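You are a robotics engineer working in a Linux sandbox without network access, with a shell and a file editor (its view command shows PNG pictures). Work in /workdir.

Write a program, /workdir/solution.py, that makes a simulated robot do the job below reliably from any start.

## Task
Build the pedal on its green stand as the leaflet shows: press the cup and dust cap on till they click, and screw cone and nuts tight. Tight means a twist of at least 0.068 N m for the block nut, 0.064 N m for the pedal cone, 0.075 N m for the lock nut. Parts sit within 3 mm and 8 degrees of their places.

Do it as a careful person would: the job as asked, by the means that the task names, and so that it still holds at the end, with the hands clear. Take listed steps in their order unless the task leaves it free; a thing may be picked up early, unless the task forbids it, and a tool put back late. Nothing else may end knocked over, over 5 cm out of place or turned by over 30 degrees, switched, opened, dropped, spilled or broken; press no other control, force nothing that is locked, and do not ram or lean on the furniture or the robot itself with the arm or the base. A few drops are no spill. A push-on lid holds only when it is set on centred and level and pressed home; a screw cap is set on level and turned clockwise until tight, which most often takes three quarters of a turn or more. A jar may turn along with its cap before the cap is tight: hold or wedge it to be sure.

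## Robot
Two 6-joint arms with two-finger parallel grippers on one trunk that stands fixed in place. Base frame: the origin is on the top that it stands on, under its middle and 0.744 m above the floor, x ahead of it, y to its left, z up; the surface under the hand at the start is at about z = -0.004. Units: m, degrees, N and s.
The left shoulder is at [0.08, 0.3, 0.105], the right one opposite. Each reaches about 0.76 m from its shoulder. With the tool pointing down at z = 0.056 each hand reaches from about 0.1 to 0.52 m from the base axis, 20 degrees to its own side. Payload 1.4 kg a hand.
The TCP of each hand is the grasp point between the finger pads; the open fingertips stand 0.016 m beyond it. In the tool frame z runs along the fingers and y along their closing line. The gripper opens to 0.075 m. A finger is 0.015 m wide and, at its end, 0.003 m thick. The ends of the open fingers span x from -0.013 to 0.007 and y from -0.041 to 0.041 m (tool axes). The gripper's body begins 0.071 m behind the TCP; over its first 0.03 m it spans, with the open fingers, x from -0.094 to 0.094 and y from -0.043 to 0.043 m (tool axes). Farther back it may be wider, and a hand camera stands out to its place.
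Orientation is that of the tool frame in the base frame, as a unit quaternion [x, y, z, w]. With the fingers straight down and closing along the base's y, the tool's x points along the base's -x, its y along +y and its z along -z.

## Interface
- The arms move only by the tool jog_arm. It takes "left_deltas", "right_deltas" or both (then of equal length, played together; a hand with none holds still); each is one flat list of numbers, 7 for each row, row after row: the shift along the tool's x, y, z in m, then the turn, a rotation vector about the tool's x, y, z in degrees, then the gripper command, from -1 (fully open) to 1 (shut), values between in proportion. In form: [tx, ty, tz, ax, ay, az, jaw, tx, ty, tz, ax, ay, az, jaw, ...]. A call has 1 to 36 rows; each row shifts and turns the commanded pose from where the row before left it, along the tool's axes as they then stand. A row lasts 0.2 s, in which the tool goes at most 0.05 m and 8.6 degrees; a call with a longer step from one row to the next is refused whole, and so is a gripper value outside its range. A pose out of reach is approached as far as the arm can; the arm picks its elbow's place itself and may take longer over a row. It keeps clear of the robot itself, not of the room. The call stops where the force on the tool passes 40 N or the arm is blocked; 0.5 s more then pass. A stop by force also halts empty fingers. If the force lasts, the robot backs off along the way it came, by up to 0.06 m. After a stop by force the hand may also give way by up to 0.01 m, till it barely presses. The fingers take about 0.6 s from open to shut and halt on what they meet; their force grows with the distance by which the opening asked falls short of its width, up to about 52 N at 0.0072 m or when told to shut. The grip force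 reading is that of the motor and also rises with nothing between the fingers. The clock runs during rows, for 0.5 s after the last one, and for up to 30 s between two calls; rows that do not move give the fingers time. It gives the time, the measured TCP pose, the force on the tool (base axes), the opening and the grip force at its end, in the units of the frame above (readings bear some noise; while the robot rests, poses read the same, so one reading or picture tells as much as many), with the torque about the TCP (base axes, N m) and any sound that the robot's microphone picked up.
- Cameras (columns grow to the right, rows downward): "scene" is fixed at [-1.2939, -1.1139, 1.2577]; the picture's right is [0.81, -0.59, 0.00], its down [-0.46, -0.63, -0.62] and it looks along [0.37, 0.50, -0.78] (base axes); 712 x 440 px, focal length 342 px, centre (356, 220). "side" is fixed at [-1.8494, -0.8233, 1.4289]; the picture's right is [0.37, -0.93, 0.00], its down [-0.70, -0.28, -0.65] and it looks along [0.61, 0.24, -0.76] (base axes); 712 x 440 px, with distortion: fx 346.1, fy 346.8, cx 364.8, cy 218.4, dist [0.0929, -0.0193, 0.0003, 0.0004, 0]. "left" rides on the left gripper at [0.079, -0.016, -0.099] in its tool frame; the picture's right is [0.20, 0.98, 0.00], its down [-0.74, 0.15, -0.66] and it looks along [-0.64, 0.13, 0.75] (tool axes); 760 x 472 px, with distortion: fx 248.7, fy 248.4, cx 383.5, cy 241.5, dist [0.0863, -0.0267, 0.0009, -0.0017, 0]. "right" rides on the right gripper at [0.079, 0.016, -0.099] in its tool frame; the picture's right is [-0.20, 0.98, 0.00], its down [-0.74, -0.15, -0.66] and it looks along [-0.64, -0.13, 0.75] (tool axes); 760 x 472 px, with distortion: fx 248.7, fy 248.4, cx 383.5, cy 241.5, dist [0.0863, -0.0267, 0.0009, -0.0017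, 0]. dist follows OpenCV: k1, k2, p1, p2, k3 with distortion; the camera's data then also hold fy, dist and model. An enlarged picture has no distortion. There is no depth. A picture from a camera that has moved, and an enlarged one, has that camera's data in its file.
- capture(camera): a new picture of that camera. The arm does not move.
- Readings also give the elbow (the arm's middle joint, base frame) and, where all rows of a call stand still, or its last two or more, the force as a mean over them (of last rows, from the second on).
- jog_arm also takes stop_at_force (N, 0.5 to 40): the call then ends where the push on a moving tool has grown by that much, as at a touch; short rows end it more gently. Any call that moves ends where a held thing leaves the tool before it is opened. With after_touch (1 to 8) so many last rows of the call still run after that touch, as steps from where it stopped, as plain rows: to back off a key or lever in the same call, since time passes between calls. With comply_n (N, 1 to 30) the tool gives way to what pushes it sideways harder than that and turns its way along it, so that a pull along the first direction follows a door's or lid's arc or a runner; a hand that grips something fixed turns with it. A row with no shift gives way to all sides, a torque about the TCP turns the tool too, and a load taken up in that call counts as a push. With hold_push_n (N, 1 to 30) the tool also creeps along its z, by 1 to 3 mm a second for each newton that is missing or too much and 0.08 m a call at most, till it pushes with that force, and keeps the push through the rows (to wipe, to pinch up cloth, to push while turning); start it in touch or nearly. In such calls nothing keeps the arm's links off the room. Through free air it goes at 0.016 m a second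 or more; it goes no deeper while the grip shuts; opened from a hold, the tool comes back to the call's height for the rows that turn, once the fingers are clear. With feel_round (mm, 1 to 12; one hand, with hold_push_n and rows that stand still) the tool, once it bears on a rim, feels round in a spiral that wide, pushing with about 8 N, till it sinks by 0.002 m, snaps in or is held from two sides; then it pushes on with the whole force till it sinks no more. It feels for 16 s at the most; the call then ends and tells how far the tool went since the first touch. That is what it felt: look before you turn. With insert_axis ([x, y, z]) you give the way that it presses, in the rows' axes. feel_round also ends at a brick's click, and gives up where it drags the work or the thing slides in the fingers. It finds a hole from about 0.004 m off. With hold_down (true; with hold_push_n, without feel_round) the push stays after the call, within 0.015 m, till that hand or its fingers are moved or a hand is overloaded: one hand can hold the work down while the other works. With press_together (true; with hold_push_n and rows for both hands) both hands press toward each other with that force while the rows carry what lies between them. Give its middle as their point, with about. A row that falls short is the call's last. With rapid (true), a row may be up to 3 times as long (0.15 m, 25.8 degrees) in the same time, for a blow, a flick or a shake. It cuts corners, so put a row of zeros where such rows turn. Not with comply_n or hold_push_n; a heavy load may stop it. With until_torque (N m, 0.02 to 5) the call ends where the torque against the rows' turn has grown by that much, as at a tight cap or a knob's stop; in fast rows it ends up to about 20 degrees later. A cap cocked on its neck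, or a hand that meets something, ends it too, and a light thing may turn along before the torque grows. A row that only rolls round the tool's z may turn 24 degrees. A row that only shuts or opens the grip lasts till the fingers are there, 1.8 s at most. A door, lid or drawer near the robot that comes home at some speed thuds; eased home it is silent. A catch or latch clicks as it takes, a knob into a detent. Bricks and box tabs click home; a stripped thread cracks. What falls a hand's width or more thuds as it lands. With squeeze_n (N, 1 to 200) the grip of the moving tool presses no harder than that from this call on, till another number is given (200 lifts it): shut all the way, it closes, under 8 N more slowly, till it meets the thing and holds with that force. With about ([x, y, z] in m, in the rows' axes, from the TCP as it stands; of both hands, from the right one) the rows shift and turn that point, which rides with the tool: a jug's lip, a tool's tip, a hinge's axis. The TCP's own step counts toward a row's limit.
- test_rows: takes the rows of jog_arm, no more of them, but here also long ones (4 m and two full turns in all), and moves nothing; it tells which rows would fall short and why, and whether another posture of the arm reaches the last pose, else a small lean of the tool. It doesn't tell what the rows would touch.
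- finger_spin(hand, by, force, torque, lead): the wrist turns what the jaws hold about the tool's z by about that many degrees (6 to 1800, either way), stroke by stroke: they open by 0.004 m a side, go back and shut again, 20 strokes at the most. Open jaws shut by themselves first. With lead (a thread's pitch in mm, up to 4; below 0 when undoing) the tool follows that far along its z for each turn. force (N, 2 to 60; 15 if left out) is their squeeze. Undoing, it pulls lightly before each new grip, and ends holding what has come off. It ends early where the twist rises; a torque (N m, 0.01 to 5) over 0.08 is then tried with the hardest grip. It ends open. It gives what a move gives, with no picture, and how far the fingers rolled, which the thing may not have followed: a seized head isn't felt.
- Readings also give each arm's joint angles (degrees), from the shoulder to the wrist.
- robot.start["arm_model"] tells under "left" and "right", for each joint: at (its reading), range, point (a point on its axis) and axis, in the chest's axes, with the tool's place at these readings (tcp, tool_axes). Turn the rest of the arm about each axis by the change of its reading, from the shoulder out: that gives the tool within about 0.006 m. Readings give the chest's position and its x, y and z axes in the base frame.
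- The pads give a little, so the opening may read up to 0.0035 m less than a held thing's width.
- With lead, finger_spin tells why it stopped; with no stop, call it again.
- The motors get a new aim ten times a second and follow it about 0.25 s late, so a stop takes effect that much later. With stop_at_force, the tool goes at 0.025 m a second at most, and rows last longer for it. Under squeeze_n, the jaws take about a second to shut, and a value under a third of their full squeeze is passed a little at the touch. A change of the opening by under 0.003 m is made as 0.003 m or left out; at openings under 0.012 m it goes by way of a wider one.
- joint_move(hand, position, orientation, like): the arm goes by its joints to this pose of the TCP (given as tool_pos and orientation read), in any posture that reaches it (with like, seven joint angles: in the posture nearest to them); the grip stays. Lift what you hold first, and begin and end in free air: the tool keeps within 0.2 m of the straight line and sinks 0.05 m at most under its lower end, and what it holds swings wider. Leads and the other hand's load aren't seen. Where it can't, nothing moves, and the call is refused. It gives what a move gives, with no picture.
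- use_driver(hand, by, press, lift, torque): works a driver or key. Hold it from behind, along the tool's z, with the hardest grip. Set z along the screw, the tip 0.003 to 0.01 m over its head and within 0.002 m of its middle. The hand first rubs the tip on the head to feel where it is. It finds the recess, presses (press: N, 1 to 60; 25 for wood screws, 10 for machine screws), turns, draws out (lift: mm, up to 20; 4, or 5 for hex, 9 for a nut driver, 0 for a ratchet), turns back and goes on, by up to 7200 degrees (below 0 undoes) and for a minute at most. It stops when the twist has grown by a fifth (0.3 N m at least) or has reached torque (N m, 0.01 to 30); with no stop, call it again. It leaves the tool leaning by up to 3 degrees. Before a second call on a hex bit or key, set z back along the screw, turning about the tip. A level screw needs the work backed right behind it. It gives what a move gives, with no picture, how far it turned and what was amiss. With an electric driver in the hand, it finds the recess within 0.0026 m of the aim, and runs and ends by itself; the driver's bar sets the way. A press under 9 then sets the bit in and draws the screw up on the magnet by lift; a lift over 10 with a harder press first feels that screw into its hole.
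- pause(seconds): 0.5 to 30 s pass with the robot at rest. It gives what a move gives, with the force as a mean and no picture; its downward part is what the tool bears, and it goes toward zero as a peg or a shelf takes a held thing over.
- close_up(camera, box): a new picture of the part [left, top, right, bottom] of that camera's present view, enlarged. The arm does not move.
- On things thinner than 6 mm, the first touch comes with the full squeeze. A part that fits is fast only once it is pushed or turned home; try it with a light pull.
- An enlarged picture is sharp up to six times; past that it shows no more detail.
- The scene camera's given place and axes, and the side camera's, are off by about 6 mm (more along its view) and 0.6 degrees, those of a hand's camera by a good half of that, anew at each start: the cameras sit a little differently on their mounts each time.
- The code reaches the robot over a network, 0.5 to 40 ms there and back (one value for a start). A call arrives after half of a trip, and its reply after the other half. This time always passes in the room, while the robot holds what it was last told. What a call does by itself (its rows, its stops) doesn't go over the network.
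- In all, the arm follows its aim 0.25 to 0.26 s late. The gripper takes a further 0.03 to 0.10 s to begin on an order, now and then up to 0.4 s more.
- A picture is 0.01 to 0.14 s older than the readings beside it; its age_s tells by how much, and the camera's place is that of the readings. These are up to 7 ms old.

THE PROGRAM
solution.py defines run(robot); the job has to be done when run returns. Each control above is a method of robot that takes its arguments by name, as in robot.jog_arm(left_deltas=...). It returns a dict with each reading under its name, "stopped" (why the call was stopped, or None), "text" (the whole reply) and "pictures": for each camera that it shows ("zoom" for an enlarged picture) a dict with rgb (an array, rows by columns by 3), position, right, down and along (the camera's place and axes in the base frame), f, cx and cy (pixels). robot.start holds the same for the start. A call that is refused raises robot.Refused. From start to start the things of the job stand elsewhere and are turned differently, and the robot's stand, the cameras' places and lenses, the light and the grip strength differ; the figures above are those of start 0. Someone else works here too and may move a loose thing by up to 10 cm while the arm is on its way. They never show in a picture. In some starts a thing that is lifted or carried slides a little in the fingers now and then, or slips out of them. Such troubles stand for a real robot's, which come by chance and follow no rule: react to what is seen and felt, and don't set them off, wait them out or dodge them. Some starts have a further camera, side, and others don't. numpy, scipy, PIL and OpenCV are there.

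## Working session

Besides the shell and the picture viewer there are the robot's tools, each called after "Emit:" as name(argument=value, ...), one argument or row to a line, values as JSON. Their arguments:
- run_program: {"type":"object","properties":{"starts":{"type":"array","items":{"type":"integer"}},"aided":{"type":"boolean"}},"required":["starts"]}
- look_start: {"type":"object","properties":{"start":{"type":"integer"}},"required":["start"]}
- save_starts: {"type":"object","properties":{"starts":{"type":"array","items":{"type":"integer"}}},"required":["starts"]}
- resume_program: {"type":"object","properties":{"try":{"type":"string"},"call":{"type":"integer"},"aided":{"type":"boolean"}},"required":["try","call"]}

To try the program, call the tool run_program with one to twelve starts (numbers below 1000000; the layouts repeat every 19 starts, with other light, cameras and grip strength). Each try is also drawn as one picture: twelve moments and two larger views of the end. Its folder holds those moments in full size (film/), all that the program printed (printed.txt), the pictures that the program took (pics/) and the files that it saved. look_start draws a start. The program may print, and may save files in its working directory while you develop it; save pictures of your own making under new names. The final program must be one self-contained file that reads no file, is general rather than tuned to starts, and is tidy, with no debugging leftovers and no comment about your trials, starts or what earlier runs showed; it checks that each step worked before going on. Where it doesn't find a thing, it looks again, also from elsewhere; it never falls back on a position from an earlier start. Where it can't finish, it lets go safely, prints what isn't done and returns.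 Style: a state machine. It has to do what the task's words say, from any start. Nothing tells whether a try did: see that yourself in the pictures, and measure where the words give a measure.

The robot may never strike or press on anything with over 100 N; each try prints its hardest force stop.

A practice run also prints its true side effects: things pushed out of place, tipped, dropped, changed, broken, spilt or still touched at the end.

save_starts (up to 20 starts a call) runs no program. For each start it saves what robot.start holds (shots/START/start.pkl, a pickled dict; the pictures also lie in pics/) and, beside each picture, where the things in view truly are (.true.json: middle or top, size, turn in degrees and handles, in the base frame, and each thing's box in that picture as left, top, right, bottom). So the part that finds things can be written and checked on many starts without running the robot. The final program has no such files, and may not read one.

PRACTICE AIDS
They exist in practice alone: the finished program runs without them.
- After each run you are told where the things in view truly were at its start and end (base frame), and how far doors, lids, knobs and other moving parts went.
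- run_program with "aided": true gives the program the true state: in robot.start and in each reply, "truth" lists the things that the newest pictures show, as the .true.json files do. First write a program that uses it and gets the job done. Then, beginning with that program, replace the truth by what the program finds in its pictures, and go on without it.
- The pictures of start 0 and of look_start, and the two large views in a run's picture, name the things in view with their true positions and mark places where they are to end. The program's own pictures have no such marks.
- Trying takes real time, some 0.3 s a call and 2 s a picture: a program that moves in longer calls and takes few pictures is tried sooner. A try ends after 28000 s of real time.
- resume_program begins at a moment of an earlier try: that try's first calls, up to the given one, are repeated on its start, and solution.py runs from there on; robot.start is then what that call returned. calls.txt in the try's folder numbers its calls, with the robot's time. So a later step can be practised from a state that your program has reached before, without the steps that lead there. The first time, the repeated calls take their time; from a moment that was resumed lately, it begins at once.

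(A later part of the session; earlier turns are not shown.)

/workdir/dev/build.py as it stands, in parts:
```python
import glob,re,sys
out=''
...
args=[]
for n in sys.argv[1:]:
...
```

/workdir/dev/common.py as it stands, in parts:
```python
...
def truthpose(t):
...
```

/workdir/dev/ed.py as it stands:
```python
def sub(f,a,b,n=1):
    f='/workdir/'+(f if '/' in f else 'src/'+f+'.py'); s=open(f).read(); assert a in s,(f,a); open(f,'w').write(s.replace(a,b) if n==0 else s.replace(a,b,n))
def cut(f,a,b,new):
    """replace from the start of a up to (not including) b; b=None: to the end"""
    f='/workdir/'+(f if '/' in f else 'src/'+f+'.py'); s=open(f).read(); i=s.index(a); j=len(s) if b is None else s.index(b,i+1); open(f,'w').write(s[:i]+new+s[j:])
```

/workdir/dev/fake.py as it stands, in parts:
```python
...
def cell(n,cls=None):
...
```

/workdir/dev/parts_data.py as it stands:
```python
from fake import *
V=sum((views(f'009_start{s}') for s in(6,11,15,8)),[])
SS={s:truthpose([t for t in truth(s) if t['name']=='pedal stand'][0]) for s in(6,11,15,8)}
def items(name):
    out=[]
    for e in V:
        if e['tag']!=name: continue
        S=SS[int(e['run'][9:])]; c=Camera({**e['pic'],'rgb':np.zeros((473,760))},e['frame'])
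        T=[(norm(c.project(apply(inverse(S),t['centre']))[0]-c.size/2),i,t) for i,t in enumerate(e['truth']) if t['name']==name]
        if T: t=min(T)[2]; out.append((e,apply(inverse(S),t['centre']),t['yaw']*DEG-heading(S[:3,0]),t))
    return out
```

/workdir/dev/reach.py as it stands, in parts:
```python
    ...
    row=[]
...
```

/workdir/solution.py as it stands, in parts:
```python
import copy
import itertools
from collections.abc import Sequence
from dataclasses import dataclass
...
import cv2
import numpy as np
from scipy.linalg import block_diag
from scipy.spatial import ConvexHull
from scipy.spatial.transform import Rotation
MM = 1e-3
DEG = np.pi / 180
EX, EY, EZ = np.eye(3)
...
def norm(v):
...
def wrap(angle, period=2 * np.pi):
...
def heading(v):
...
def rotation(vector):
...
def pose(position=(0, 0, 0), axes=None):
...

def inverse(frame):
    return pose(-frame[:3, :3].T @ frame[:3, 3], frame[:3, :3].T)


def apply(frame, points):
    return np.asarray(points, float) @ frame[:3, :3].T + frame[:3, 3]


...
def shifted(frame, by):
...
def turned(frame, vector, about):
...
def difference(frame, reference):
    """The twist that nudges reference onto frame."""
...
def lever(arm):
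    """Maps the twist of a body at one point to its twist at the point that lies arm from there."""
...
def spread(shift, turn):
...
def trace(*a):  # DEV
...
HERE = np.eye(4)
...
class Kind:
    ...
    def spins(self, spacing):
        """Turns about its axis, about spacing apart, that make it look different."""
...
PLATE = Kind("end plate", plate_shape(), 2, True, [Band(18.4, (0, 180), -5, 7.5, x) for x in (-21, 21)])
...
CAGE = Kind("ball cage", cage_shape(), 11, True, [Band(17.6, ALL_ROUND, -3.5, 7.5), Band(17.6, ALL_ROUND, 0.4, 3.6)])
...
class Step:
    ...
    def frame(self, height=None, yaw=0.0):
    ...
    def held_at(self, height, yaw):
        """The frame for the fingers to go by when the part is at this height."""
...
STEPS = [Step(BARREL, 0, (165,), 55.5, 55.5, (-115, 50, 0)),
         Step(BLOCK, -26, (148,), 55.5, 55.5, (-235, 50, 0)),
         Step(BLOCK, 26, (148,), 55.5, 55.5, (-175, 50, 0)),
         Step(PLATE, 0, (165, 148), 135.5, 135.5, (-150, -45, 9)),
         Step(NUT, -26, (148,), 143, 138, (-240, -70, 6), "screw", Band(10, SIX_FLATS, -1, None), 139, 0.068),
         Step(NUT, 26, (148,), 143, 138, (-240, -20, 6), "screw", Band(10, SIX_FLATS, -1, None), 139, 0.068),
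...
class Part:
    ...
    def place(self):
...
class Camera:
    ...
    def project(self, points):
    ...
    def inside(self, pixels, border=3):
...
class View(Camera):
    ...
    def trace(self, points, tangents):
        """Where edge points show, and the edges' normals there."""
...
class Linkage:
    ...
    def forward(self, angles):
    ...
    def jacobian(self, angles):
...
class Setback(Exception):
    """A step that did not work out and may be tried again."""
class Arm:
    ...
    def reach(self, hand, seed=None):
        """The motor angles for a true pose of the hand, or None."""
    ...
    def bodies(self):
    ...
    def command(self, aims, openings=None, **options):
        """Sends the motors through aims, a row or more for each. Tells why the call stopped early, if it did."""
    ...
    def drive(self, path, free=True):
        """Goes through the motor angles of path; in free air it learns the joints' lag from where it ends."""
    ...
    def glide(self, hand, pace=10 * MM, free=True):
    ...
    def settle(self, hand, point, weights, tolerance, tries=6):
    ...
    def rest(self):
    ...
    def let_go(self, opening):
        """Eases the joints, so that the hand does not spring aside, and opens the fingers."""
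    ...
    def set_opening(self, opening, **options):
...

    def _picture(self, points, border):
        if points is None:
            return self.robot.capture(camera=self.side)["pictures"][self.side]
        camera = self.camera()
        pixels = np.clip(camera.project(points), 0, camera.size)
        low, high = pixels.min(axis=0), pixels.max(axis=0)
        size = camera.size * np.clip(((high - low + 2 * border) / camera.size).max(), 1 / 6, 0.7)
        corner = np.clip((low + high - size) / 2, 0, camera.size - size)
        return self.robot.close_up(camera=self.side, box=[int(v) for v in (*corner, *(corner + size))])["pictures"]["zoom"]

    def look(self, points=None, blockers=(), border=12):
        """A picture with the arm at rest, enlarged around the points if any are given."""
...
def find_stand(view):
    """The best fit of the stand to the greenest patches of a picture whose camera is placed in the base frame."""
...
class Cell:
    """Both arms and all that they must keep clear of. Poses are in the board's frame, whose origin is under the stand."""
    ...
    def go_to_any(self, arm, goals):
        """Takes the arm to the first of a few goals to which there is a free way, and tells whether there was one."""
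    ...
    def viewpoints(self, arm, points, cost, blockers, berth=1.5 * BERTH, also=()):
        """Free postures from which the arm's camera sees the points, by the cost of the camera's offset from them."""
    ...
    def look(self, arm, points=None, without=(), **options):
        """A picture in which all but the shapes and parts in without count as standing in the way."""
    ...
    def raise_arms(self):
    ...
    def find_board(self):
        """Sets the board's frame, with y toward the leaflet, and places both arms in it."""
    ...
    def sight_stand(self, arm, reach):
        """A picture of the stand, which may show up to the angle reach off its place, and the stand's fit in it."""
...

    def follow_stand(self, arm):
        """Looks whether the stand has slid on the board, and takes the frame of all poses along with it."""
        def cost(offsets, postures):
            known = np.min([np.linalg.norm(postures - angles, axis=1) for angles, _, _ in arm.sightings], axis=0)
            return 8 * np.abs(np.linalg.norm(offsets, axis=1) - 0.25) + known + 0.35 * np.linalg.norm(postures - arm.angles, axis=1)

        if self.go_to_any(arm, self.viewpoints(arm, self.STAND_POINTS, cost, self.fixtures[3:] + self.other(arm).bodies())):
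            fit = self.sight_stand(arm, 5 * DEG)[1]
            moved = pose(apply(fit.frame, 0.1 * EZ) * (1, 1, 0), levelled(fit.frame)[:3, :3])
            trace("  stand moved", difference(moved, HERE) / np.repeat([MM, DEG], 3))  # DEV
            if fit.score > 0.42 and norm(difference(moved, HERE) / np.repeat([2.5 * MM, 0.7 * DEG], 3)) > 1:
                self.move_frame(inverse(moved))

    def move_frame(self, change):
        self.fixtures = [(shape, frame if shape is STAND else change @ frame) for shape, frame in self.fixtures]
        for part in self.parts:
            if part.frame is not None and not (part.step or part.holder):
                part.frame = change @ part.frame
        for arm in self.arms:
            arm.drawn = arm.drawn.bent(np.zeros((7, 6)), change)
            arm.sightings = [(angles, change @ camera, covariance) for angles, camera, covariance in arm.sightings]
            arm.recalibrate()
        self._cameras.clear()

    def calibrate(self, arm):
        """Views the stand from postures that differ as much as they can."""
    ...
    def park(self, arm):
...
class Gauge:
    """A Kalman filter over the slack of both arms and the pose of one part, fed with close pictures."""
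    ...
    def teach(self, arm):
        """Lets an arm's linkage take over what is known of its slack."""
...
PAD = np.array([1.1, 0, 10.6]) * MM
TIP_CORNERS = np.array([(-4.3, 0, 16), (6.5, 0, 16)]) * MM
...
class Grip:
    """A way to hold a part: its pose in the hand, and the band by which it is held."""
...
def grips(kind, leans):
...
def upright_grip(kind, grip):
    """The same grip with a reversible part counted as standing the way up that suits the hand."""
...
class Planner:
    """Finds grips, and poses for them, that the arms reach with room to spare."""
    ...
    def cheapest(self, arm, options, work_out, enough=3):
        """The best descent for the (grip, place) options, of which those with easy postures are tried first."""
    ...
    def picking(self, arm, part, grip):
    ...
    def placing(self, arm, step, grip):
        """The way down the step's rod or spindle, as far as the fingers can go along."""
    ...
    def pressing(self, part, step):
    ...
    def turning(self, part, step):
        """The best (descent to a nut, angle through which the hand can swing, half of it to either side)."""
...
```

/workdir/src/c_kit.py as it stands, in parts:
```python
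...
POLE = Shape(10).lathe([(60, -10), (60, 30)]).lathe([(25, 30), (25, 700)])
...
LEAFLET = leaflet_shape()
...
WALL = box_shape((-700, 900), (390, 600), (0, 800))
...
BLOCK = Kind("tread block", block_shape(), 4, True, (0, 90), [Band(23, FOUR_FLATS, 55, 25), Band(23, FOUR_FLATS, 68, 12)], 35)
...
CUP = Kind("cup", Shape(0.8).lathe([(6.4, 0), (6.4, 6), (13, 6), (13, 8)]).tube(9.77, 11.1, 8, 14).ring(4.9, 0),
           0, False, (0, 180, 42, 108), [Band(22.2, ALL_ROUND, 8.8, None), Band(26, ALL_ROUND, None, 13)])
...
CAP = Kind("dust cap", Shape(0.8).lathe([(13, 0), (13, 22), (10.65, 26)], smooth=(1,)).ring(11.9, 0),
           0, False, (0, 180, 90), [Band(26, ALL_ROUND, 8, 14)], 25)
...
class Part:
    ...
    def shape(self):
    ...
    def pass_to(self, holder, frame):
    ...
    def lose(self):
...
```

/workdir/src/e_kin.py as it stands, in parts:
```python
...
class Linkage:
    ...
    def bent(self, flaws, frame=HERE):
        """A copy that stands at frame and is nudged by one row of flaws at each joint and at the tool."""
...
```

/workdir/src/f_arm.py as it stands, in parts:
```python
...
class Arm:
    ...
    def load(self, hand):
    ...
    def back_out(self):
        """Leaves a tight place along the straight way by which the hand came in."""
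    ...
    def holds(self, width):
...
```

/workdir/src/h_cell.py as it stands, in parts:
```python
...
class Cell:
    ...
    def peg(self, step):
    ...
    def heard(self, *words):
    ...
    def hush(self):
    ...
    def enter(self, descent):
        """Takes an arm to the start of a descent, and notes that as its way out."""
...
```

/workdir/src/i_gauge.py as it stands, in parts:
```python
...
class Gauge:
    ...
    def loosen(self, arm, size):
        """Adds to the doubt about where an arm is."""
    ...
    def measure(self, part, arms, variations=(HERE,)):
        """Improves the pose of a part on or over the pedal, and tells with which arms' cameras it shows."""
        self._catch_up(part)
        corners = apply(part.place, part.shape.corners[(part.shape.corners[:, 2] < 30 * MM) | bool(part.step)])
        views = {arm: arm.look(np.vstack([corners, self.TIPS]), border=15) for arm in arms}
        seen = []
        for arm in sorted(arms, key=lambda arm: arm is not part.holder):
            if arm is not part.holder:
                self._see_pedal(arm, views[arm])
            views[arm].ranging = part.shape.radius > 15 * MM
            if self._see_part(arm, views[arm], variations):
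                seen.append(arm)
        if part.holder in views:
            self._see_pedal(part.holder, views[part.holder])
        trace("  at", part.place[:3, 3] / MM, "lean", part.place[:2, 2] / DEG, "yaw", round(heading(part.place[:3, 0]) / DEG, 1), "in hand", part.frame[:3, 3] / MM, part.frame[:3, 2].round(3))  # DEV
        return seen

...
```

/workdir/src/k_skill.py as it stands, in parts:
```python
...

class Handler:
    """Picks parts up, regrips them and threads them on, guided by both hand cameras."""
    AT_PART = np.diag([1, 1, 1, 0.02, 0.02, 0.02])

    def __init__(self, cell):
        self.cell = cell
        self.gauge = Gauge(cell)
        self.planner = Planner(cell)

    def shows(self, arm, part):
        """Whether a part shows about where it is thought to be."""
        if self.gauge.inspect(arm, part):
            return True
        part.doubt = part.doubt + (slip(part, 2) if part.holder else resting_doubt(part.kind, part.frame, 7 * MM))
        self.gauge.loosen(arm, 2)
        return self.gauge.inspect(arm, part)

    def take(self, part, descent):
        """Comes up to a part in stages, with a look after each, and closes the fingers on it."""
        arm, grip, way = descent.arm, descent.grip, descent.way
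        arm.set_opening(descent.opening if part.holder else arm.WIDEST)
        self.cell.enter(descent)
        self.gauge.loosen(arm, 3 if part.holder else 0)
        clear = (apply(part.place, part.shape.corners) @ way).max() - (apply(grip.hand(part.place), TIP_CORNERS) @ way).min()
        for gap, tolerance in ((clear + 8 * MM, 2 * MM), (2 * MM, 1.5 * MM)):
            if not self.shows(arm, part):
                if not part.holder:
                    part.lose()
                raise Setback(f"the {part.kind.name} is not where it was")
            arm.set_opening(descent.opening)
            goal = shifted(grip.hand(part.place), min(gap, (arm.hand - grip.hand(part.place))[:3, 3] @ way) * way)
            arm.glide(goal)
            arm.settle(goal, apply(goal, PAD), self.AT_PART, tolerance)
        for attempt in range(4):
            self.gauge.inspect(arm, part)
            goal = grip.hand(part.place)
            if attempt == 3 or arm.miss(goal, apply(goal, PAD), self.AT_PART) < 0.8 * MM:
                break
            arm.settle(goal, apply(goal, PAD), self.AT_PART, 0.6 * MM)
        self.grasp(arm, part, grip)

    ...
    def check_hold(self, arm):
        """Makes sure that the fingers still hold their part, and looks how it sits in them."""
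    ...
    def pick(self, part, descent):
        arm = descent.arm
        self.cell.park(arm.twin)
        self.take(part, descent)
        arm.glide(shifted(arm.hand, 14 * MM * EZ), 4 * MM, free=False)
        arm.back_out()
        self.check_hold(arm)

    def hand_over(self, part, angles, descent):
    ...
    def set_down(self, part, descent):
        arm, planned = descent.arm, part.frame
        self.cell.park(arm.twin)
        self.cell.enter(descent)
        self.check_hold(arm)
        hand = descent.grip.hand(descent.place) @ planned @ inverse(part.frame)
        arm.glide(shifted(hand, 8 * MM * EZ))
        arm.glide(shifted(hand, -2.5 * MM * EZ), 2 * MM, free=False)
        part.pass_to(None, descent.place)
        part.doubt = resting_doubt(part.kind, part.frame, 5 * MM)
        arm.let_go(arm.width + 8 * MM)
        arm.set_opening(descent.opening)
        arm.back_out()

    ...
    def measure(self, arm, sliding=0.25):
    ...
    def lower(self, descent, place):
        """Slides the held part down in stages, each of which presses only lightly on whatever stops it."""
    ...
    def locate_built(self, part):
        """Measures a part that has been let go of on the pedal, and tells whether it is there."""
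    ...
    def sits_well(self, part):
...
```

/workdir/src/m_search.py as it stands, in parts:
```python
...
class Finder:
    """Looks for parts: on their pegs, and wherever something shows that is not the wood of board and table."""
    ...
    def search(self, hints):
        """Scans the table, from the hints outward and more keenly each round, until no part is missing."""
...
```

```bash
cd /workdir && cat > src/l_fix.py <<'E'
from k_skill import *


# ---------------------------------------------------------------- screwing and pressing

class Fixer:
    """Screws nuts tight in strokes about their axis, and presses parts home."""
    AT_NUT = np.diag([0.5, 0.5, 1, 0.01, 0.01, 0.01])
    IDLE_TWIST = 0.11  # what the joints' friction adds to the reading, until that has been measured
    SPARE_TWIST = 0.04
    PITCH = 1 * MM

    def __init__(self, cell, gauge, planner):
        self.cell, self.gauge, self.planner = cell, gauge, planner

    def height_of(self, arm, part, doubt):
        """Looks how high a part sits on the pedal and how it is turned."""
        part.frame = part.step.frame(part.frame[2, 3], heading(part.frame[:3, 0]))
        for size in (1, 3):
            part.doubt = spread(np.array([0.1 * MM, 0.1 * MM, size * doubt]), np.array([0.3, 0.3, 6]) * DEG)
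            if self.gauge.measure(part, [arm], part.kind.spins(10 * DEG)):
                return part.frame[2, 3]
            self.gauge.loosen(arm, 1)
        raise Setback(f"the {part.kind.name} does not show on the pedal")

    def come_down(self, descent, part):
        """Brings the open fingers down to just over a part on the pedal."""
        arm, hand = descent.arm, descent.grip.hand(descent.place)
        self.cell.park(arm.twin)
        arm.set_opening(descent.opening + 6 * MM)
        self.cell.enter(descent)
        for rise in (arm.hand[2, 3] - hand[2, 3] - 4 * MM, 8 * MM):
            self.height_of(arm, part, 0.4 * MM)
            arm.glide(shifted(hand, rise * EZ), 6 * MM)
            arm.settle(shifted(hand, rise * EZ), apply(hand, PAD), AT_PART, 1.5 * MM)
        self.height_of(arm, part, 0.4 * MM)
        self.gauge.teach(arm)
        arm.set_opening(descent.opening)

    def swing(self, descent, part, start, end, lift):
        """Takes the hand round a nut's axis from one azimuth to another."""
        arm, path = descent.arm, [descent.arm.angles]
        for azimuth in np.linspace(start, end, int(abs(end - start) / (7.5 * DEG)) + 2)[1:]:
            path.append(arm.reach(shifted(descent.grip.hand(part.step.held_at(part.frame[2, 3], azimuth)), lift * EZ), path[-1]))
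            if path[-1] is None:
                raise Setback(f"the {arm.side} arm cannot swing round the {part.kind.name}")
        arm.drive(path[1:], free=lift > 0)

    def twist(self, arm, enough):
        """The torque with which the arm turns clockwise, its own friction included; read again if it is enough."""
        readings = [arm.reply[arm.side + "_ft_torque"][2]]
        while np.mean(readings) > enough and len(readings) < 3:
            arm.rest()
            readings.append(arm.reply[arm.side + "_ft_torque"][2])
        return np.mean(readings)

    def stroke(self, descent, part, azimuths, squeeze, enough):
        """Grips the nut and turns it through the azimuths until the twist is enough. Gives the twist at each stop."""
        arm, hand, twists = descent.arm, descent.grip.hand(part.step.held_at(part.frame[2, 3], azimuths[0])), []
        arm.settle(hand, apply(hand, PAD), self.AT_NUT, 0.9 * MM, 3)
        arm.set_opening(0, squeeze_n=squeeze)
        trace("  shut", round(azimuths[0] / DEG), arm.width, arm.reply[arm.side + "_grip_force"])  # DEV
        for start, end in itertools.pairwise(azimuths):
            if not 0.8 < arm.width / descent.grip.width < 1.2:
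                raise Setback(f"the fingers are not on the {part.kind.name}")
            self.swing(descent, part, start, end, -0.5 * MM)
            twists.append(self.twist(arm, enough))
            trace("  turned", round(end / DEG), arm.width, arm.reply[arm.side + "_grip_force"], twists[-1])  # DEV
            if twists[-1] > enough:
                break
        arm.let_go(descent.opening)
        return twists

    def screw(self, part):
        """Runs a nut down, and tightens it until the twist has twice exceeded the idle one by more than is asked."""
        descent, span = self.planner.turning(part)
        if descent is None:
            raise Setback(f"no arm can turn the {part.kind.name}")
        arm, step, high, low = descent.arm, part.step, descent.yaw + span / 2, descent.yaw - span / 2
        trace("  turning", arm.side, "lean", np.arccos(-descent.grip.frame[2, 2]) / DEG, high / DEG, span / DEG)  # DEV
        self.come_down(descent, part)
        for start, end in itertools.pairwise((descent.yaw, low, high)):
            self.swing(descent, part, start, end, 3 * MM)
            self.height_of(arm, part, 0.4 * MM)
            self.gauge.teach(arm)
        idle, heights, proofs, stalls = [self.IDLE_TWIST] * 3, [np.inf] * 2, 0, 0
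        while proofs < 2 and stalls * span < 1200 * DEG:
            heights.append(self.height_of(arm, part, 0.4 * MM))
            stalled = min(heights[:-2]) - heights[-1] < 0.7 * self.PITCH * span / (2 * np.pi)
            near, start = stalled or proofs or heights[-1] < (step.seat + 0.8) * MM, high
            square = high - 25 * DEG + wrap(heading(part.frame[:3, 0]) - high + 55 * DEG, 60 * DEG)
            if near and low + 20 * DEG < square < high - 8 * DEG:
                start = square
                self.swing(descent, part, high, start, 1 * MM)
                self.height_of(arm, part, 0.2 * MM)
            azimuths = np.linspace(start, low, round((start - low) / (20 * DEG)) + 1 if near or len(idle) < 8 else 2)
            enough = np.median(idle) + step.torque + self.SPARE_TWIST
            squeeze = np.interp(stalls * span / DEG, (400, 900), (26, 45)) if near else 12
            twists = self.stroke(descent, part, azimuths, squeeze, enough)
            proofs, stalls, idle = proofs + (twists[-1] > enough), stalls + stalled, idle + ([] if near else twists)
            self.swing(descent, part, azimuths[len(twists)], high if proofs < 2 else descent.yaw, 1 * MM)
        arm.back_out()
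        if proofs < 2 or heights[-1] > (step.seat + 2) * MM:
            raise Setback(f"the {part.kind.name} does not get tight on its seat")

    def press(self, part):
        """Pushes a part straight down, harder and harder, until it clicks."""
        descent = self.planner.pressing(part)
        if descent is None:
            raise Setback(f"no arm can press the {part.kind.name}")
        arm = descent.arm
        trace("  pressing", arm.side, "lean", np.arccos(-descent.grip.frame[2, 2]) / DEG, descent.yaw / DEG)  # DEV
        self.come_down(descent, part)
        for rise in (2 * MM, 0):
            hand = descent.grip.hand(part.step.frame(part.frame[2, 3] + rise, descent.yaw))
            arm.settle(hand, apply(hand, PAD), AT_PART, 0.7 * MM)
            self.gauge.measure(part, [arm])
        arm.set_opening(0, squeeze_n=30)
        if not arm.holds(descent.grip.width):
            raise Setback(f"the fingers are not on the {part.kind.name}")
        angles, (hand, jacobian) = arm.angles, arm.real.jacobian(arm.angles)
        tip = apply(hand, TIP_CORNERS[1])
        give = -(lever(tip - hand[:3, 3]) @ jacobian)[2] / arm.STIFFNESS
        self.cell.hush()
        for force in range(4, 53, 4):
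            stopped = arm.command([angles + give * (force - k) for k in (2, 0, 0)])
            moved = apply(arm.real.forward(arm.angles), TIP_CORNERS[1]) - tip
            trace("  push", force, moved / MM, arm.reply[arm.side + "_wrist_force"], arm.width, stopped)  # DEV
            if stopped or self.cell.heard(*CLICKS) or norm(moved[:2]) > 7 * MM or moved[2] < -(12 + 0.4 * force) * MM:
                break
        arm.command(np.linspace(arm.aim, angles, 5)[1:])
        arm.let_go(descent.opening)
        arm.back_out()
        if self.height_of(arm, part, 2 * MM) > (part.step.seat + (2 if self.cell.heard(*CLICKS) else 0.7)) * MM:
            raise Setback(f"the {part.kind.name} has not gone home")
E
cat > src/n_job.py <<'E'
from m_search import *


# ---------------------------------------------------------------- the state machine

class State(enum.Enum):
    SET_UP = enum.auto()
    DECIDE = enum.auto()
    FIND = enum.auto()
    PICK = enum.auto()
    PUT_ON = enum.auto()
    REGRIP = enum.auto()
    CHECK = enum.auto()
    FIX = enum.auto()
    NEXT_STEP = enum.auto()
    RECOVER = enum.auto()
    FINISH = enum.auto()
    DONE = enum.auto()


class Job:
    """Works through the leaflet. Each state is the method of its name, which gives the next state or raises a Setback."""
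    PATIENCE = 10  # setbacks in one step
    MOST_GRIPS = 9  # of one part

    def __init__(self, robot):
        self.troubles = Setback, robot.Refused
        self.cell = Cell(robot)
        self.planner, gauge = Planner(self.cell), Gauge(self.cell)
        self.handler, self.fixer = Handler(self.cell, gauge), Fixer(self.cell, gauge, self.planner)
        self.finder = Finder(self.cell)
        self.steps = list(STEPS)
        self.part = None
        self.calibrated = False
        self.grips = self.reseatings = 0

    def run(self):
        state = State.SET_UP
        state = getattr(self, "first", state)  # DEV
        while state is not State.DONE:
            try:
                watch(self, state)  # DEV
                state = getattr(self, state.name.lower())()
            except self.troubles as trouble:
                watch(self, state, trouble)  # DEV
                print(f"{state.name}: {trouble}")
                self.cell.setbacks += 1
                state = State.RECOVER if self.cell.setbacks < self.PATIENCE else State.FINISH

    @property
    def step(self):
        return self.steps[0]

    def set_up(self):
        self.cell.raise_arms()
        self.cell.find_board()
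        for arm in self.cell.arms:
            self.cell.calibrate(arm)
            self.cell.park(arm)
        self.calibrated, self.cell.setbacks = True, 0
        return State.DECIDE

    def candidates(self):
        return [part for part in self.cell.parts
                if part.kind is self.step.kind and part.step in (None, self.step) and part.frame is not None]

    def decide(self):
        self.part = next((part for part in self.candidates() if part.holder or part.step), None)
        if self.part:
            return State.PUT_ON if self.part.holder else State.CHECK
        return State.PICK if self.candidates() else State.FIND

    def find(self):
        self.finder.search([self.cell.peg(step)[:3, 3] if part.last_seen is None else part.last_seen
                            for step, part in zip(STEPS, self.cell.parts) if part.frame is None])
        if not self.candidates():
            self.cell.setbacks += 2
            raise Setback(f"the {self.step.kind.name} is nowhere to be seen")
        return State.PICK

    def pick(self):
        parts = [self.part] if self.part else self.candidates()
        self.part, descent = self.planner.fetching(parts, self.planner.building(parts[0], self.step))
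        if descent is None:
            raise Setback(f"no arm can take the {self.step.kind.name}")
        self.grips += 1
        self.handler.pick(self.part, descent)
        return State.PUT_ON

    def put_on(self):
        descent = self.planner.delivering(self.part, self.step)
        if descent is None:
            return State.REGRIP if self.grips < self.MOST_GRIPS else State.FINISH
        self.cell.hush()
        self.handler.put_on(self.part, self.step, descent)
        return State.CHECK

    def regrip(self):
        part, arm, held = self.part, self.part.holder, grip_of(self.part)
        building = self.planner.building(part, self.step)
        meeting = self.planner.handing(arm, part, held, building) if self.cell.setbacks % 4 < 3 else None
        self.grips += 1
        if meeting:
            self.handler.hand_over(part, *meeting)
            return State.PUT_ON
        descent = self.planner.setting_down(arm, part, held, building) or self.planner.setting_down(arm, part, held)
        if descent is None:
            raise Setback(f"the {part.kind.name} cannot be regripped")
        self.handler.set_down(part, descent)
        return State.PICK

    def check(self):
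        part = self.part
        if self.handler.locate_built(part):
            if not self.handler.sits_well(part) and self.reseatings < 2:
                self.reseatings += 1
                return State.PICK
        elif part.kind is not CAGE or self.cell.heard("thud"):  # the cup may well hide the cage
            part.lose()
            raise Setback(f"the {part.kind.name} is not on the pedal")
        return State.FIX if self.step.fixing else State.NEXT_STEP

    def fix(self):
        getattr(self.fixer, self.step.fixing)(self.part)
        self.cell.follow_stand()
        return State.NEXT_STEP

    def next_step(self):
        step = self.steps.pop(0)
        self.part.frame = step.frame(yaw=0 if step.kind is PLATE else heading(self.part.frame[:3, 0]))
        self.cell.setbacks = self.grips = self.reseatings = 0
        print(f"The {step.kind.name} is in place.")
        return State.DECIDE if self.steps else State.FINISH

    def free(self, arm):
        """Takes stock of what an arm holds, opens it if that is nothing, and backs it out of any tight place."""
        arm.rest()
        if arm.part and not arm.holds(arm.part.band.width * MM):
            arm.part.lose()
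        if not arm.part and arm.opening < arm.width + 2 * MM:
            arm.let_go(min(arm.width + 8 * MM, arm.WIDEST))
        arm.back_out()

    def recover(self):
        if not self.calibrated:
            return State.SET_UP
        for arm in sorted(self.cell.arms, key=lambda arm: arm.part is not None):
            self.free(arm)
        if self.cell.setbacks % 3 == 2:
            self.cell.follow_stand()
        return State.DECIDE

    def put_away(self, arm):
        descent = arm.part and self.planner.setting_down(arm, arm.part, grip_of(arm.part))
        if descent:
            self.handler.set_down(arm.part, descent)

    def finish(self):
        for action, arm in itertools.product((self.free, self.put_away, self.free, self.cell.park), self.cell.arms):
            try:
                action(arm)
            except self.troubles as trouble:
                print(f"FINISH: {trouble}")
        print("Not done: " + ", ".join(step.kind.name for step in self.steps) if self.steps else "The pedal is built.")
        return State.DONE


def run(robot):
    Job(robot).run()
def watch(*a): pass  # DEV
E
cat > src/0_head.py <<'E'
"""Builds a rubber-block pedal on its stand with two soft arms.

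Both arms first calibrate themselves against the stand with their hand cameras. Every part is then found by fitting
its outline to close pictures, picked up, regripped if need be, and threaded on while the other hand's camera watches
from aside. Nuts are screwed in strokes about their axis until the twist is felt, and push fits are pressed until they
click. The class Job at the end is the state machine that strings these skills together.
"""
E
cd dev && python3 - <<'E'
from ed import *
sub('a_geom','import copy\n','import copy\nimport enum\n')
cut('a_geom','def inverse(frame)','def apply','')
sub('a_geom','import numpy as np\n','import numpy as np\nfrom numpy.linalg import inv as inverse\n')
sub('k_skill','''class Handler:
    """Picks parts up, regrips them and threads them on, guided by both hand cameras."""
    AT_PART = np.diag([1, 1, 1, 0.02, 0.02, 0.02])

    def __init__(self, cell):
        self.cell = cell
        self.gauge = Gauge(cell)
        self.planner = Planner(cell)
''','''AT_PART = np.diag([1, 1, 1, 0.02, 0.02, 0.02])
CLICKS = "click", "snap"


class Handler:
    """Picks parts up, regrips them and threads them on, guided by both hand cameras."""

    def __init__(self, cell, gauge):
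        self.cell, self.gauge = cell, gauge
''')
sub('k_skill','self.AT_PART','AT_PART',0)
sub('k_skill','''        arm = descent.arm
        self.cell.park(arm.twin)
        self.cell.enter(descent)
        self.check_hold(arm)
        if norm(difference(part.frame, descent.grip.frame)''','''        arm, planned = descent.arm, part.frame
        self.cell.park(arm.twin)
        self.cell.enter(descent)
        self.check_hold(arm)
        if norm(difference(part.frame, planned)''')
cut('j_plan','    def fetching(self','    # screwing and pressing','''    def fetching(self, parts, building):
        """The one of the parts, and the descent to it, by which it gets to the pedal with the least regripping."""
        direct = {self.direct(part, part.frame, building): part for part in parts}
        if any(direct):
            return direct[cheapest(direct)], cheapest(direct)
        taken = {self.picking(arm, part, grip, part.frame): part for part in parts for arm in self.cell.arms
                 for grip in grips(part.kind, self.LEANS + self.ODD_LEANS)}
        pickings = sorted(filter(None, taken), key=lambda descent: descent.cost - 0.7 * descent.grip.cost)
        for sequel, descent in itertools.product((self.handing, self.setting_down), pickings[:8]):
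            if sequel(descent.arm, taken[descent], descent.grip, building):
                return taken[descent], descent
        return taken[cheapest(taken)], cheapest(taken)

''')
sub('j_plan','''    def building(self, part, step):''','''    def delivering(self, part, step):
        """The way onto the pedal for a part that is held; one that swivels may come to it aslant."""
        turns = np.array([0, -10, 10, -20, 20, -30, 30] if part.kind.swivels else [0]) * DEG
        held = (Grip(turned(part.frame, EY * turn, part.frame[:3, 3]), part.band) for turn in turns)
        return next(filter(None, (self.placing(part.holder, step, grip, part) for grip in held)), None)

    def building(self, part, step):''')
cut('h_cell','    def follow_stand(self','    def move_frame','''    def follow_stand(self):
        """Looks whether the stand has moved on the board, and takes the frame of all poses along with it."""
        def cost(offsets, postures):
            known = np.min([np.linalg.norm(postures - angles, axis=1) for angles, _, _ in arm.sightings], axis=0)
            return 8 * np.abs(np.linalg.norm(offsets, axis=1) - 0.25) + known + 0.35 * np.linalg.norm(postures - arm.angles, axis=1)

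        arm = min(self.arms, key=lambda arm: (arm.part is not None, norm(arm.hand[:2, 3])))
        self.park(arm.twin)
        for _ in range(2):
            if not self.go_to_any(arm, self.viewpoints(arm, self.STAND_POINTS, cost, self.furniture + arm.twin.bodies())):
                return
            near = self.sight_stand(arm, 5 * DEG)[1]
            fit = near if near.score > 0.4 else find_stand(arm.look())
            moved = pose(apply(fit.frame, 0.1 * EZ) * (1, 1, 0), rotation(EZ * wrap(heading(fit.frame[:3, 0]), np.pi)))
            trace("  stand moved", fit.score, difference(moved, HERE) / np.repeat([MM, DEG], 3))  # DEV
            if fit.score > 0.4 and norm(difference(moved, HERE) / np.repeat([2.5 * MM, 0.7 * DEG], 3)) > 1:
                self.move_frame(inverse(moved))
            if fit is near:
                return

''')
sub('i_gauge','''        views = {arm: arm.look(np.vstack([corners, self.TIPS]), border=15) for arm in arms}
''','''        arms = [arm for arm in arms if arm.faces(corners)]
        views = {arm: arm.look(np.vstack([corners, self.TIPS]), border=15) for arm in arms}
''')
sub('f_arm','''    def _picture(self''','''    def faces(self, points):
        camera = self.camera()
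        return camera.inside(camera.project(points)).any() and norm(points.mean(axis=0) - camera.eye) < 0.33

    def _picture(self''')
E
cd .. && python3 dev/build.py && wc solution.py
```

```text
  2539  15382 129218 solution.py
```

```bash
cd /workdir && python3 - <<'E'
import pickle,json
s=pickle.load(open('shots/0/start.pkl','rb'))
for k,v in s.items():
    if k=='pictures':
        for c,p in v.items(): print(c,{a:(b.shape if a=='rgb' else b) for a,b in p.items()})
    elif k!='text': print(k,v)
t=json.load(open('shots/0/pics/000_scene.true.json'))
for x in t['things']: print({k:v for k,v in x.items() if k!='box'})
E
cat dev/exp9.py; ls runs/018_start18 | grep -v '^v0'; head -5 runs/018_start18/calls.txt | cut -c1-200; ls runs/018_start18/pics | head -4; cat runs/018_start18/pics/*zoom.json | head -c 700; du -sh runs; df -h . | tail -1
```

```text
stopped None
clock 0.0
left_tool_pos [0.3974, 0.2934, 0.1202]
left_orientation [-0.002, 1.0, -0.007, -0.004]
left_wrist_force [0.7, -0.1, 0.1]
left_ft_torque [-0.01, 0.03, 0.05]
left_gripper_width 0.0751
left_grip_force 0.1
left_joint angles [0.6, 24.9, 0.0, 75.3, 80.1, 89.2, 0.8]
left_elbow [0.191, 0.299, 0.3439]
right_tool_pos [0.2928, -0.3738, 0.1264]
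right_orientation [0.005, 1.0, 0.006, 0.0]
right_wrist_force [-0.8, 0.2, 1.0]
right_ft_torque [0.01, 0.01, 0.01]
right_gripper_width 0.0751
right_grip_force 0.0
right_joint angles [-15.4, 3.3, 0.0, 100.9, 76.0, 89.3, -14.8]
right_elbow [0.094, -0.3091, 0.3691]
chest position [-0.0, -0.0003, 0.105]
chest axes [[1.0, 0.0, 0.0], [0.0, 1.0, 0.0], [0.0, 0.0, 1.0]]
scene {'position': array([-1.2939, -1.1139,  1.2577]), 'right': array([ 0.8103, -0.586 ,  0.    ]), 'down': array([-0.4583, -0.6338, -0.623 ]), 'along': array([ 0.3651,  0.5049, -0.7822]), 'f': 341.8, 'cx': 356.0, 'cy': 220.0, 'age_s': 0.065, 'rgb': (440, 712, 3)}
right {'position': array([ 0.215 , -0.3564,  0.2268]), 'right': array([0.2117, 0.9773, 0.013 ]), 'down': array([ 0.7364, -0.1683,  0.6552]), 'along': array([ 0.6425, -0.1292, -0.7553]), 'f': 248.7, 'cx': 383.5, 'cy': 241.5, 'fy': 248.4, 'dist': array([ 0.0863, -0.0267,  0.0009, -0.0017,  0.    ]), 'model': 'radial', 'age_s': 0.038, 'rgb': (472, 760, 3)}
left {'position': array([0.3212, 0.2795, 0.2209]), 'right': array([-0.208 ,  0.9781, -0.0116]), 'down': array([0.7413, 0.1655, 0.6505]), 'along': array([ 0.6381,  0.1267, -0.7595]), 'f': 248.7, 'cx': 383.5, 'cy': 241.5, 'fy': 248.4, 'dist': array([ 0.0863, -0.0267,  0.0009, -0.0017,  0.    ]), 'model': 'radial', 'age_s': 0.054, 'rgb': (472, 760, 3)}
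side {'position': array([-1.8494, -0.8233,  1.4289]), 'right': array([ 0.368 , -0.9298,  0.    ]), 'down': array([-0.7033, -0.2784, -0.6541]), 'along': array([ 0.6082,  0.2407, -0.7564]), 'f': 346.1, 'cx': 364.8, 'cy': 218.4, 'fy': 346.8, 'dist': array([ 0.0929, -0.0193,  0.0003,  0.0004,  0.    ]), 'model': 'radial', 'age_s': 0.031, 'rgb': (440, 712, 3)}
arm_model {'left': {'at': [0.61, 24.9, 0.01, 75.29, 80.14, 89.18, 0.84], 'range': [[-148.0, 173.0], [-88.0, 118.0], [0.0, 0.0], [2.0, 175.0], [-88.0, 88.0], [2.0, 178.0], [-118.0, 118.0]], 'point': [[0.06, 0.3, -0.0409], [0.08, 0.2998, 0.0], [0.08, 0.2998, 0.0], [0.1912, 0.2986, 0.2395], [0.4429, 0.2959, 0.2552], [0.482, 0.2955, 0.1809], [0.4422, 0.2955, 0.1459]], 'axis': [[0.0, 0.0, -1.0], [0.0106, 0.9999, 0.0], [0.0, 0.0, 0.0], [0.0106, 0.9999, 0.0], [0.0106, 0.9999, 0.0], [0.9999, -0.0106, -0.0059], [0.0061, 0.0142, 0.9999]], 'slides': [False, False, False, False, False, False, False], 'tcp': [0.3974, 0.2934, 0.0152], 'tool_axes': [[-1.0, -0.0041, 0.0061], [-0.0042, 0.9999, -0.0141], [-0.0061, -0.0142, -0.9999]]}, 'right': {'at': [-15.41, 3.28, 0.0, 100.86, 76.04, 89.33, -14.82], 'range': [[-148.0, 173.0], [-88.0, 118.0], [0.0, 0.0], [2.0, 175.0], [-88.0, 88.0], [2.0, 178.0], [-118.0, 118.0]], 'point': [[0.06, -0.3, -0.0409], [0.0793, -0.3053, 0.0], [0.0793, -0.3053, 0.0], [0.0939, -0.3093, 0.2636], [0.337, -0.3764, 0.2619], [0.3749, -0.3868, 0.1878], [0.3368, -0.3759, 0.1526]], 'axis': [[0.0, 0.0, 1.0], [0.2658, 0.964, 0.0], [0.0, 0.0, 0.0], [0.2658, 0.964, 0.0], [0.2658, 0.964, 0.0], [-0.964, 0.2658, 0.0032], [0.0, 0.0121, -0.9999]], 'slides': [False, False, False, False, False, False, False], 'tcp': [0.2928, -0.3739, 0.0216], 'tool_axes': [[-0.9999, 0.0103, 0.0002], [0.0103, 0.9999, 0.0121], [0.0, 0.0121, -0.9999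]]}}
{'name': 'chrome barrel', 'centre': [0.477, 0.16, 0.048], 'size': [0.018, 0.018, 0.08], 'yaw': -131.0, 'tilt': 0, 'foot_top_z': [0.008, 0.088]}
{'name': 'tread block', 'centre': [0.503, 0.237, 0.048], 'size': [0.024, 0.024, 0.08], 'yaw': -54.0, 'tilt': 0, 'foot_top_z': [0.008, 0.088]}
{'name': 'tread block', 'centre': [0.622, 0.206, 0.036], 'size': [0.024, 0.024, 0.08], 'yaw': -144.0, 'tilt': 0, 'foot_top_z': [-0.004, 0.076]}
{'name': 'end plate', 'centre': [0.429, 0.249, 0.018], 'size': [0.07, 0.028, 0.002], 'yaw': -131.0, 'tilt': 0, 'foot_top_z': [0.017, 0.019]}
{'name': 'ball cage', 'centre': [0.29, -0.055, 0.018], 'size': [0.018, 0.017, 0.004], 'yaw': -131.0, 'tilt': 0, 'foot_top_z': [0.016, 0.02]}
{'name': 'block nut', 'centre': [0.507, 0.3, 0.017], 'size': [0.01, 0.012, 0.007], 'yaw': -131.0, 'tilt': 0, 'foot_top_z': [0.014, 0.021]}
{'name': 'block nut', 'centre': [0.469, 0.333, 0.017], 'size': [0.01, 0.012, 0.007], 'yaw': -131.0, 'tilt': 0, 'foot_top_z': [0.014, 0.021]}
{'name': 'pedal cup', 'centre': [0.409, 0.052, 0.015], 'size': [0.026, 0.026, 0.014], 'yaw': -1.0, 'tilt': 0, 'foot_top_z': [0.008, 0.022]}
{'name': 'pedal cone', 'centre': [0.25, -0.1, 0.018], 'size': [0.017, 0.016, 0.009], 'yaw': -131.0, 'tilt': 0, 'foot_top_z': [0.013, 0.022]}
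{'name': 'dust cap', 'centre': [0.212, -0.184, 0.009], 'size': [0.026, 0.026, 0.026], 'yaw': -3.0, 'tilt': 90, 'foot_top_z': [-0.006, 0.024]}
{'name': 'pedal stand', 'centre': [0.364, 0.106, 0.09], 'size': [0.11, 0.08, 0.165], 'yaw': -131.0, 'tilt': 0, 'foot_top_z': [0.008, 0.173]}
{'name': 'rubber-block footpedal board', 'centre': [0.364, 0.106, 0.009], 'size': [0.56, 0.22, 0.026], 'yaw': -131.0, 'tilt': 0, 'foot_top_z': [-0.004, 0.022]}
{'name': 'leaflet', 'centre': [0.525, -0.121, 0.129], 'size': [0.42, 0.193, 0.265], 'yaw': -129.0, 'tilt': 0, 'foot_top_z': [-0.004, 0.261]}
{'name': 'green work shorts', 'centre': [0.723, 0.478, 0.029], 'corners': [[0.576, 0.498, -0.001], [0.766, 0.368, -0.003], [0.84, 0.499, 0.03], [0.635, 0.604, -0.002]], 'top_z': 0.111, 'own_corners': [[0.761, 0.506, -0.003], [0.657, 0.584, -0.003], [0.589, 0.505, 0.002], [0.684, 0.388, -0.002]], 'lies_open': 0.18, 'neck': [0.653, 0.513, -0.003]}
{'name': 'sprung saddle board', 'centre': [0.349, 0.119, -0.278], 'size': [0.74, 0.28, 0.032], 'yaw': -131.0, 'tilt': 0, 'foot_top_z': [-0.294, -0.262]}
def rd(a):
    r=a.reply; s=a.side
    return 'w %.1f g %.0f Tz %s lag %s %s'%(a.width/MM,r[s+'_grip_force'],r[s+'_ft_torque'][2],((a.aim-a.angles)/DEG).round(1)[3:],[l for l in r['text'].split('\n') if any(w in l for w in('sound','heard','click','crack','micro'))])
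def run(robot):
    robot=Spy(robot)
    c,first=restore(robot); h=Handler(c); a=c.arms[0]; p=a.part; s=STEPS[4]
    g=grip_at(NUT.bands[1],1.3*MM,35*DEG).moved(pose(axes=rotation(-EZ*30*DEG)))
    hi=heading((a.hand@g.frame)[:3,0]); lo=hi-120*DEG
    def turn(y0,y1,z,free):
        path=[]
        for y in np.linspace(y0,y1,int(abs(y1-y0)/(7.5*DEG))+2)[1:]: path.append(a.reach(g.hand(s.frame(z,y)),path[-1] if path else a.angles))
        a.drive(path,free)
    p.frame=s.frame(.1392,heading(p.place[:3,0])); p.holder=a.part=None; a.set_opening(19*MM); trace(a.reply['text'][:300])
    for k in range(8):
        p.doubt=spread(np.array([.05,.05,.5])*MM,np.array([.2,.2,12])*DEG); h.gauge.inspect(a,p,[pose(axes=rotation(EZ*t*DEG)) for t in (0,10,20,30,-10,-20)]); h.gauge.measure(p,c.arms)
        y=hi-15*DEG+wrap(heading(p.frame[:3,0])-hi+15*DEG,60*DEG); z=max(p.frame[2,3],.138); p.frame=s.frame(z,y); goal=g.hand(p.frame)
        if abs(y-hi)>10*DEG: turn(hi,y,z,True)
        a.settle(goal,p.frame[:3,3],h.AT_PART,.7*MM)
        a.set_opening(0,squeeze_n=7); note('shut',rd(a))
        ys=np.linspace(y,lo,3 if k<2 else 9)
        for y0,y1 in zip(ys,ys[1:]): turn(y0,y1,z-.3*MM,False); note('%.0f'%(y1/DEG),rd(a))
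        a.drive([a.angles],False); a.set_opening(19*MM); turn(lo,hi,z+1*MM,True); p.frame=s.frame(z-.2*MM,lo); checkpoint(c,4)
calls.txt
ck2065.pkl
ck2231.pkl
ck2348.pkl
ck2806.pkl
ck2982.pkl
ck3026.pkl
film
film.png
log.txt
pics
printed.txt
solution.py
views.pkl
1 1.8 s jog_arm
2 2.5 s joint_move
3 4.1 s jog_arm
4 4.8 s joint_move
5 7.2 s jog_arm
1809_zoom.json
1809_zoom.png
1813_zoom.json
1813_zoom.png
{"position": [0.2595, -0.0796, 0.2443], "right": [-0.6501, 0.7482, 0.1326], "down": [0.2416, 0.0381, 0.9696], "along": [0.7204, 0.6624, -0.2056], "f": 1054.2, "cx": 430.4, "cy": 704.7, "age_s": 0.13}{"position": [0.2558, 0.0778, 0.2342], "right": [0.6179, 0.7689, -0.1643], "down": [0.2558, 0.0009, 0.9667], "along": [0.7435, -0.6394, -0.1961], "f": 1247.1, "cx": 310.8, "cy": 660.3, "age_s": 0.116}{"position": [0.2581, 0.0761, 0.2271], "right": [0.6063, 0.7801, -0.1542], "down": [0.2418, 0.0039, 0.9703], "along": [0.7575, -0.6256, -0.1863], "f": 1222.1, "cx": 324.1, "cy": 618.6, "age_s": 0.112}{"position": [0.2587, 0.0771, 0.2189], "right": [0.6138, 0.7752, -0.1497], "down": [0.2359, 0.0009, 01.8G	runs
/dev/vda        252G  3.3G   78G   5% /
```

```bash
cd /workdir && ls runs/018_start18/pics/*.png | wc -l; ls runs/018_start18/v*.png | wc -l; grep -c crept runs/018_start18/log.txt
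cd dev && mkdir -p old && mv an?.py b?.py exp*.py t[1-79].py fitstand.py kin.py look1.py reach.py parts_data.py old/ 
cat > fake.py <<'E'
"""truth of saved starts, and a cell without a robot for planner tests"""
from common import *
import json,glob
class R:
    Refused=ValueError
    def __init__(s,n): s.start=pickle.load(open(f'/workdir/shots/{n}/start.pkl','rb'))
def truth(n):
    out=[]
    for f in sorted(glob.glob(f'/workdir/shots/{n}/pics/*.true.json')):
        for t in json.load(open(f))['things']:
            if not any(u['name']==t['name'] and u['centre']==t['centre'] for u in out): out.append(t)
    return out
NAMES={'barrel':'chrome barrel','cup':'pedal cup','cone':'pedal cone','washer':'copper washer'}
KINDS=list(dict.fromkeys(s.kind for s in STEPS))
def layout(n):
    """base in the board frame, leaflet, part frames in the order of STEPS"""
    th=truth(n); by={t['name']:t for t in th}; base=inverse(truthpose(by['pedal stand'])); F={}
    for k in KINDS:
        T=[t for t in th if t['name']==NAMES.get(k.name,k.name)] if k in(BLOCK,CUP,CAP) else []; st=[s for s in STEPS if s.kind is k]
        for s,t in zip(st,T):
            R=base[:3,:3]@rotation(EZ*t['yaw']*DEG)@rotation(EX*t['tilt']*DEG)
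            f=pose(apply(base,t['centre'])-R@k.shape.middle,R); low=apply(f,k.shape.corners)[:,2].min()
            F[s]=shifted(f,EZ*(min((0,-.012,.004),key=lambda z:abs(z-low)+(z>0)*.002)-low))
        for s in st[len(T):]: F[s]=pose(np.array(s.peg)*MM)
    return base,base@truthpose(by['leaflet']),[F[s] for s in STEPS]
def cell(n):
    c=Cell(R(n)); base,leaflet,F=layout(n); c.furniture=[(LEAFLET,leaflet),(WALL,HERE),(POLE,base)]
    for p,f in zip(c.parts,F): p.frame,p.doubt=f,spread(.002,.01)
    for a in c.arms:
        a.real=a.drawn=a.told.bent(np.zeros((7,6)),base); a.angles=a.PARKED; a.adrift=False
        def drive(path,free=True,a=a): a.angles=path[-1]
        a.drive=drive
    return c
E
cat > plans.py <<'E'
"""plans.py n..: planners alone on the saved layouts"""
from fake import *
def lean(g): return round(np.degrees(np.arctan2(-g.frame[0,2],-g.frame[2,2])))
for n in map(int,sys.argv[1:]):
    c=cell(n); P=Planner(c); out=[]
    for s in STEPS:
        t=time.time(); parts=[p for p in c.parts if p.kind is s.kind and not p.step]; b=P.building(parts[0],s); txt=''
        p,d=P.fetching(parts,b)
        for k in range(4):
            if d is None: txt+='NOPICK'; break
            txt+='%s%d(%.1f)'%(d.arm.side[0],lean(d.grip),d.cost); a=d.arm; g=upright_grip(p.kind,d.grip); p.pass_to(a,g.frame); p.band=g.band
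            if P.delivering(p,s): break
            m=P.handing(a,p,grip_of(p),b)
            if m: txt+=' H>'; d=m[1]; continue
            e=P.setting_down(a,p,grip_of(p),b); txt+=' S>' if e else ' s>'; e=e or P.setting_down(a,p,grip_of(p))
            if e is None: txt+='NOSET'; break
            p.pass_to(None,e.place); p,d=P.fetching([p],b)
        else: txt+='LOOP'
        p.pass_to(None,s.frame(s.rest*MM)); p.step=s
        if s.fixing=='screw': d,span=P.turning(p); txt+=' T:'+('NONE' if d is None else '%s%d/%d'%(d.arm.side[0],lean(d.grip),span/DEG+.5))
        if s.fixing=='press': d=P.pressing(p); txt+=' P:'+('NONE' if d is None else '%s%d'%(d.arm.side[0],lean(d.grip)))
        p.frame=s.frame(); t=time.time()-t; out.append('%s %s%s'%(s.kind.name.split()[-1],txt,' %.0fs'%t if t>15 else ''))
    print(n,' | '.join(out),flush=True)
E
export OMP_NUM_THREADS=1 OPENBLAS_NUM_THREADS=1; (timeout 560 python3 plans.py 18 0 15 6 > /tmp/p1.txt 2>&1 &  timeout 560 python3 plans.py 11 1 8 14 > /tmp/p2.txt 2>&1; wait); cat /tmp/p1.txt /tmp/p2.txt
```

```text
295
291
3
18 barrel l35(0.5) | block l50(0.7) | block l50(0.7) | plate l35(1.0) | nut l35(0.1) T:l28/125 | nut l35(0.2) T:r45/100 | cup r35(0.1) P:r28 | cage r35(0.6) | cone r35(0.1) T:l36/120 | washer r35(0.3) | nut l35(0.1) T:l36/120 | cap r35(0.0) P:r28
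0 barrel l35(0.2) | block l35(3.0) | block l60(3.5) | plate l8(1.1) H>r-145(0.9) | nut l35(0.1) T:l21/135 | nut l35(0.1) T:l21/140 | cup r42(0.8) P:l20 | cage r35(0.6) | cone l35(0.0) T:l21/120 | washer l35(0.2) | nut l35(0.1) T:l28/130 | cap r80(1.9) P:l20
15 barrel l35(0.2) | block r60(0.5) | block l35(2.9) | plate l0(1.0) H>r-130(1.1) | nut l35(0.1) T:l21/150 | nut l35(0.1) T:l21/150 | cup l-165(1.6) H>r42(1.1) P:l20 23s | cage l35(0.6) | cone l35(0.1) T:l21/130 | washer l35(0.2) | nut l35(0.1) T:l21/130 | cap r-120(1.2) H>l27(0.3) P:l20 23s
6 barrel l35(0.4) | block l60(1.1) | block l-120(2.2) | plate l35(1.1) | nut l35(0.1) T:l28/125 | nut l35(0.4) T:l21/115 | cup l35(0.3) P:l20 | cage l35(0.7) | cone r35(0.1) T:l28/130 | washer l35(0.3) | nut r35(0.1) T:l28/120 | cap r35(0.1) P:l20
11 barrel l42(0.5) | block l50(0.7) | block l42(0.4) | plate l35(1.0) | nut l35(0.1) T:l28/135 | nut l35(0.5) T:l21/125 | cup r35(0.0) P:l20 | cage r35(0.6) | cone r35(0.0) T:l28/130 | washer r35(0.3) | nut l35(0.1) T:l28/120 | cap r-150(0.1) H>l35(0.8) P:l20 25s
1 barrel l35(0.2) | block r60(0.5) | block l35(2.8) | plate l8(1.0) H>r-138(0.9) | nut l35(0.1) T:l21/140 | nut l35(0.1) T:l21/140 | cup r42(0.2) P:l20 | cage l35(0.6) | cone l35(0.0) T:l21/130 | washer l35(0.2) | nut l35(0.1) T:l21/120 | cap l35(0.0) P:l20
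8 barrel r60(0.9) | block l60(1.7) | block NOPICK | plate NOPICK | nut l42(1.2) T:l45/45 | nut NOPICK T:l36/125 | cup l35(0.0) P:l28 | cage l35(0.6) | cone l35(0.0) T:l45/120 | washer l35(0.3) | nut l35(0.1) T:l45/120 | cap l35(0.4) P:l28
14 barrel l35(0.4) | block l35(2.8) | block NOPICK | plate l8(1.3) H>r-145(0.9) | nut l35(0.1) T:l14/110 | nut l35(0.1) T:l21/140 | cup l35(0.1) P:l20 | cage l35(0.6) | cone l35(0.0) T:l21/130 | washer l35(0.3) | nut l35(0.1) T:l21/120 | cap l35(0.0) P:l20
```

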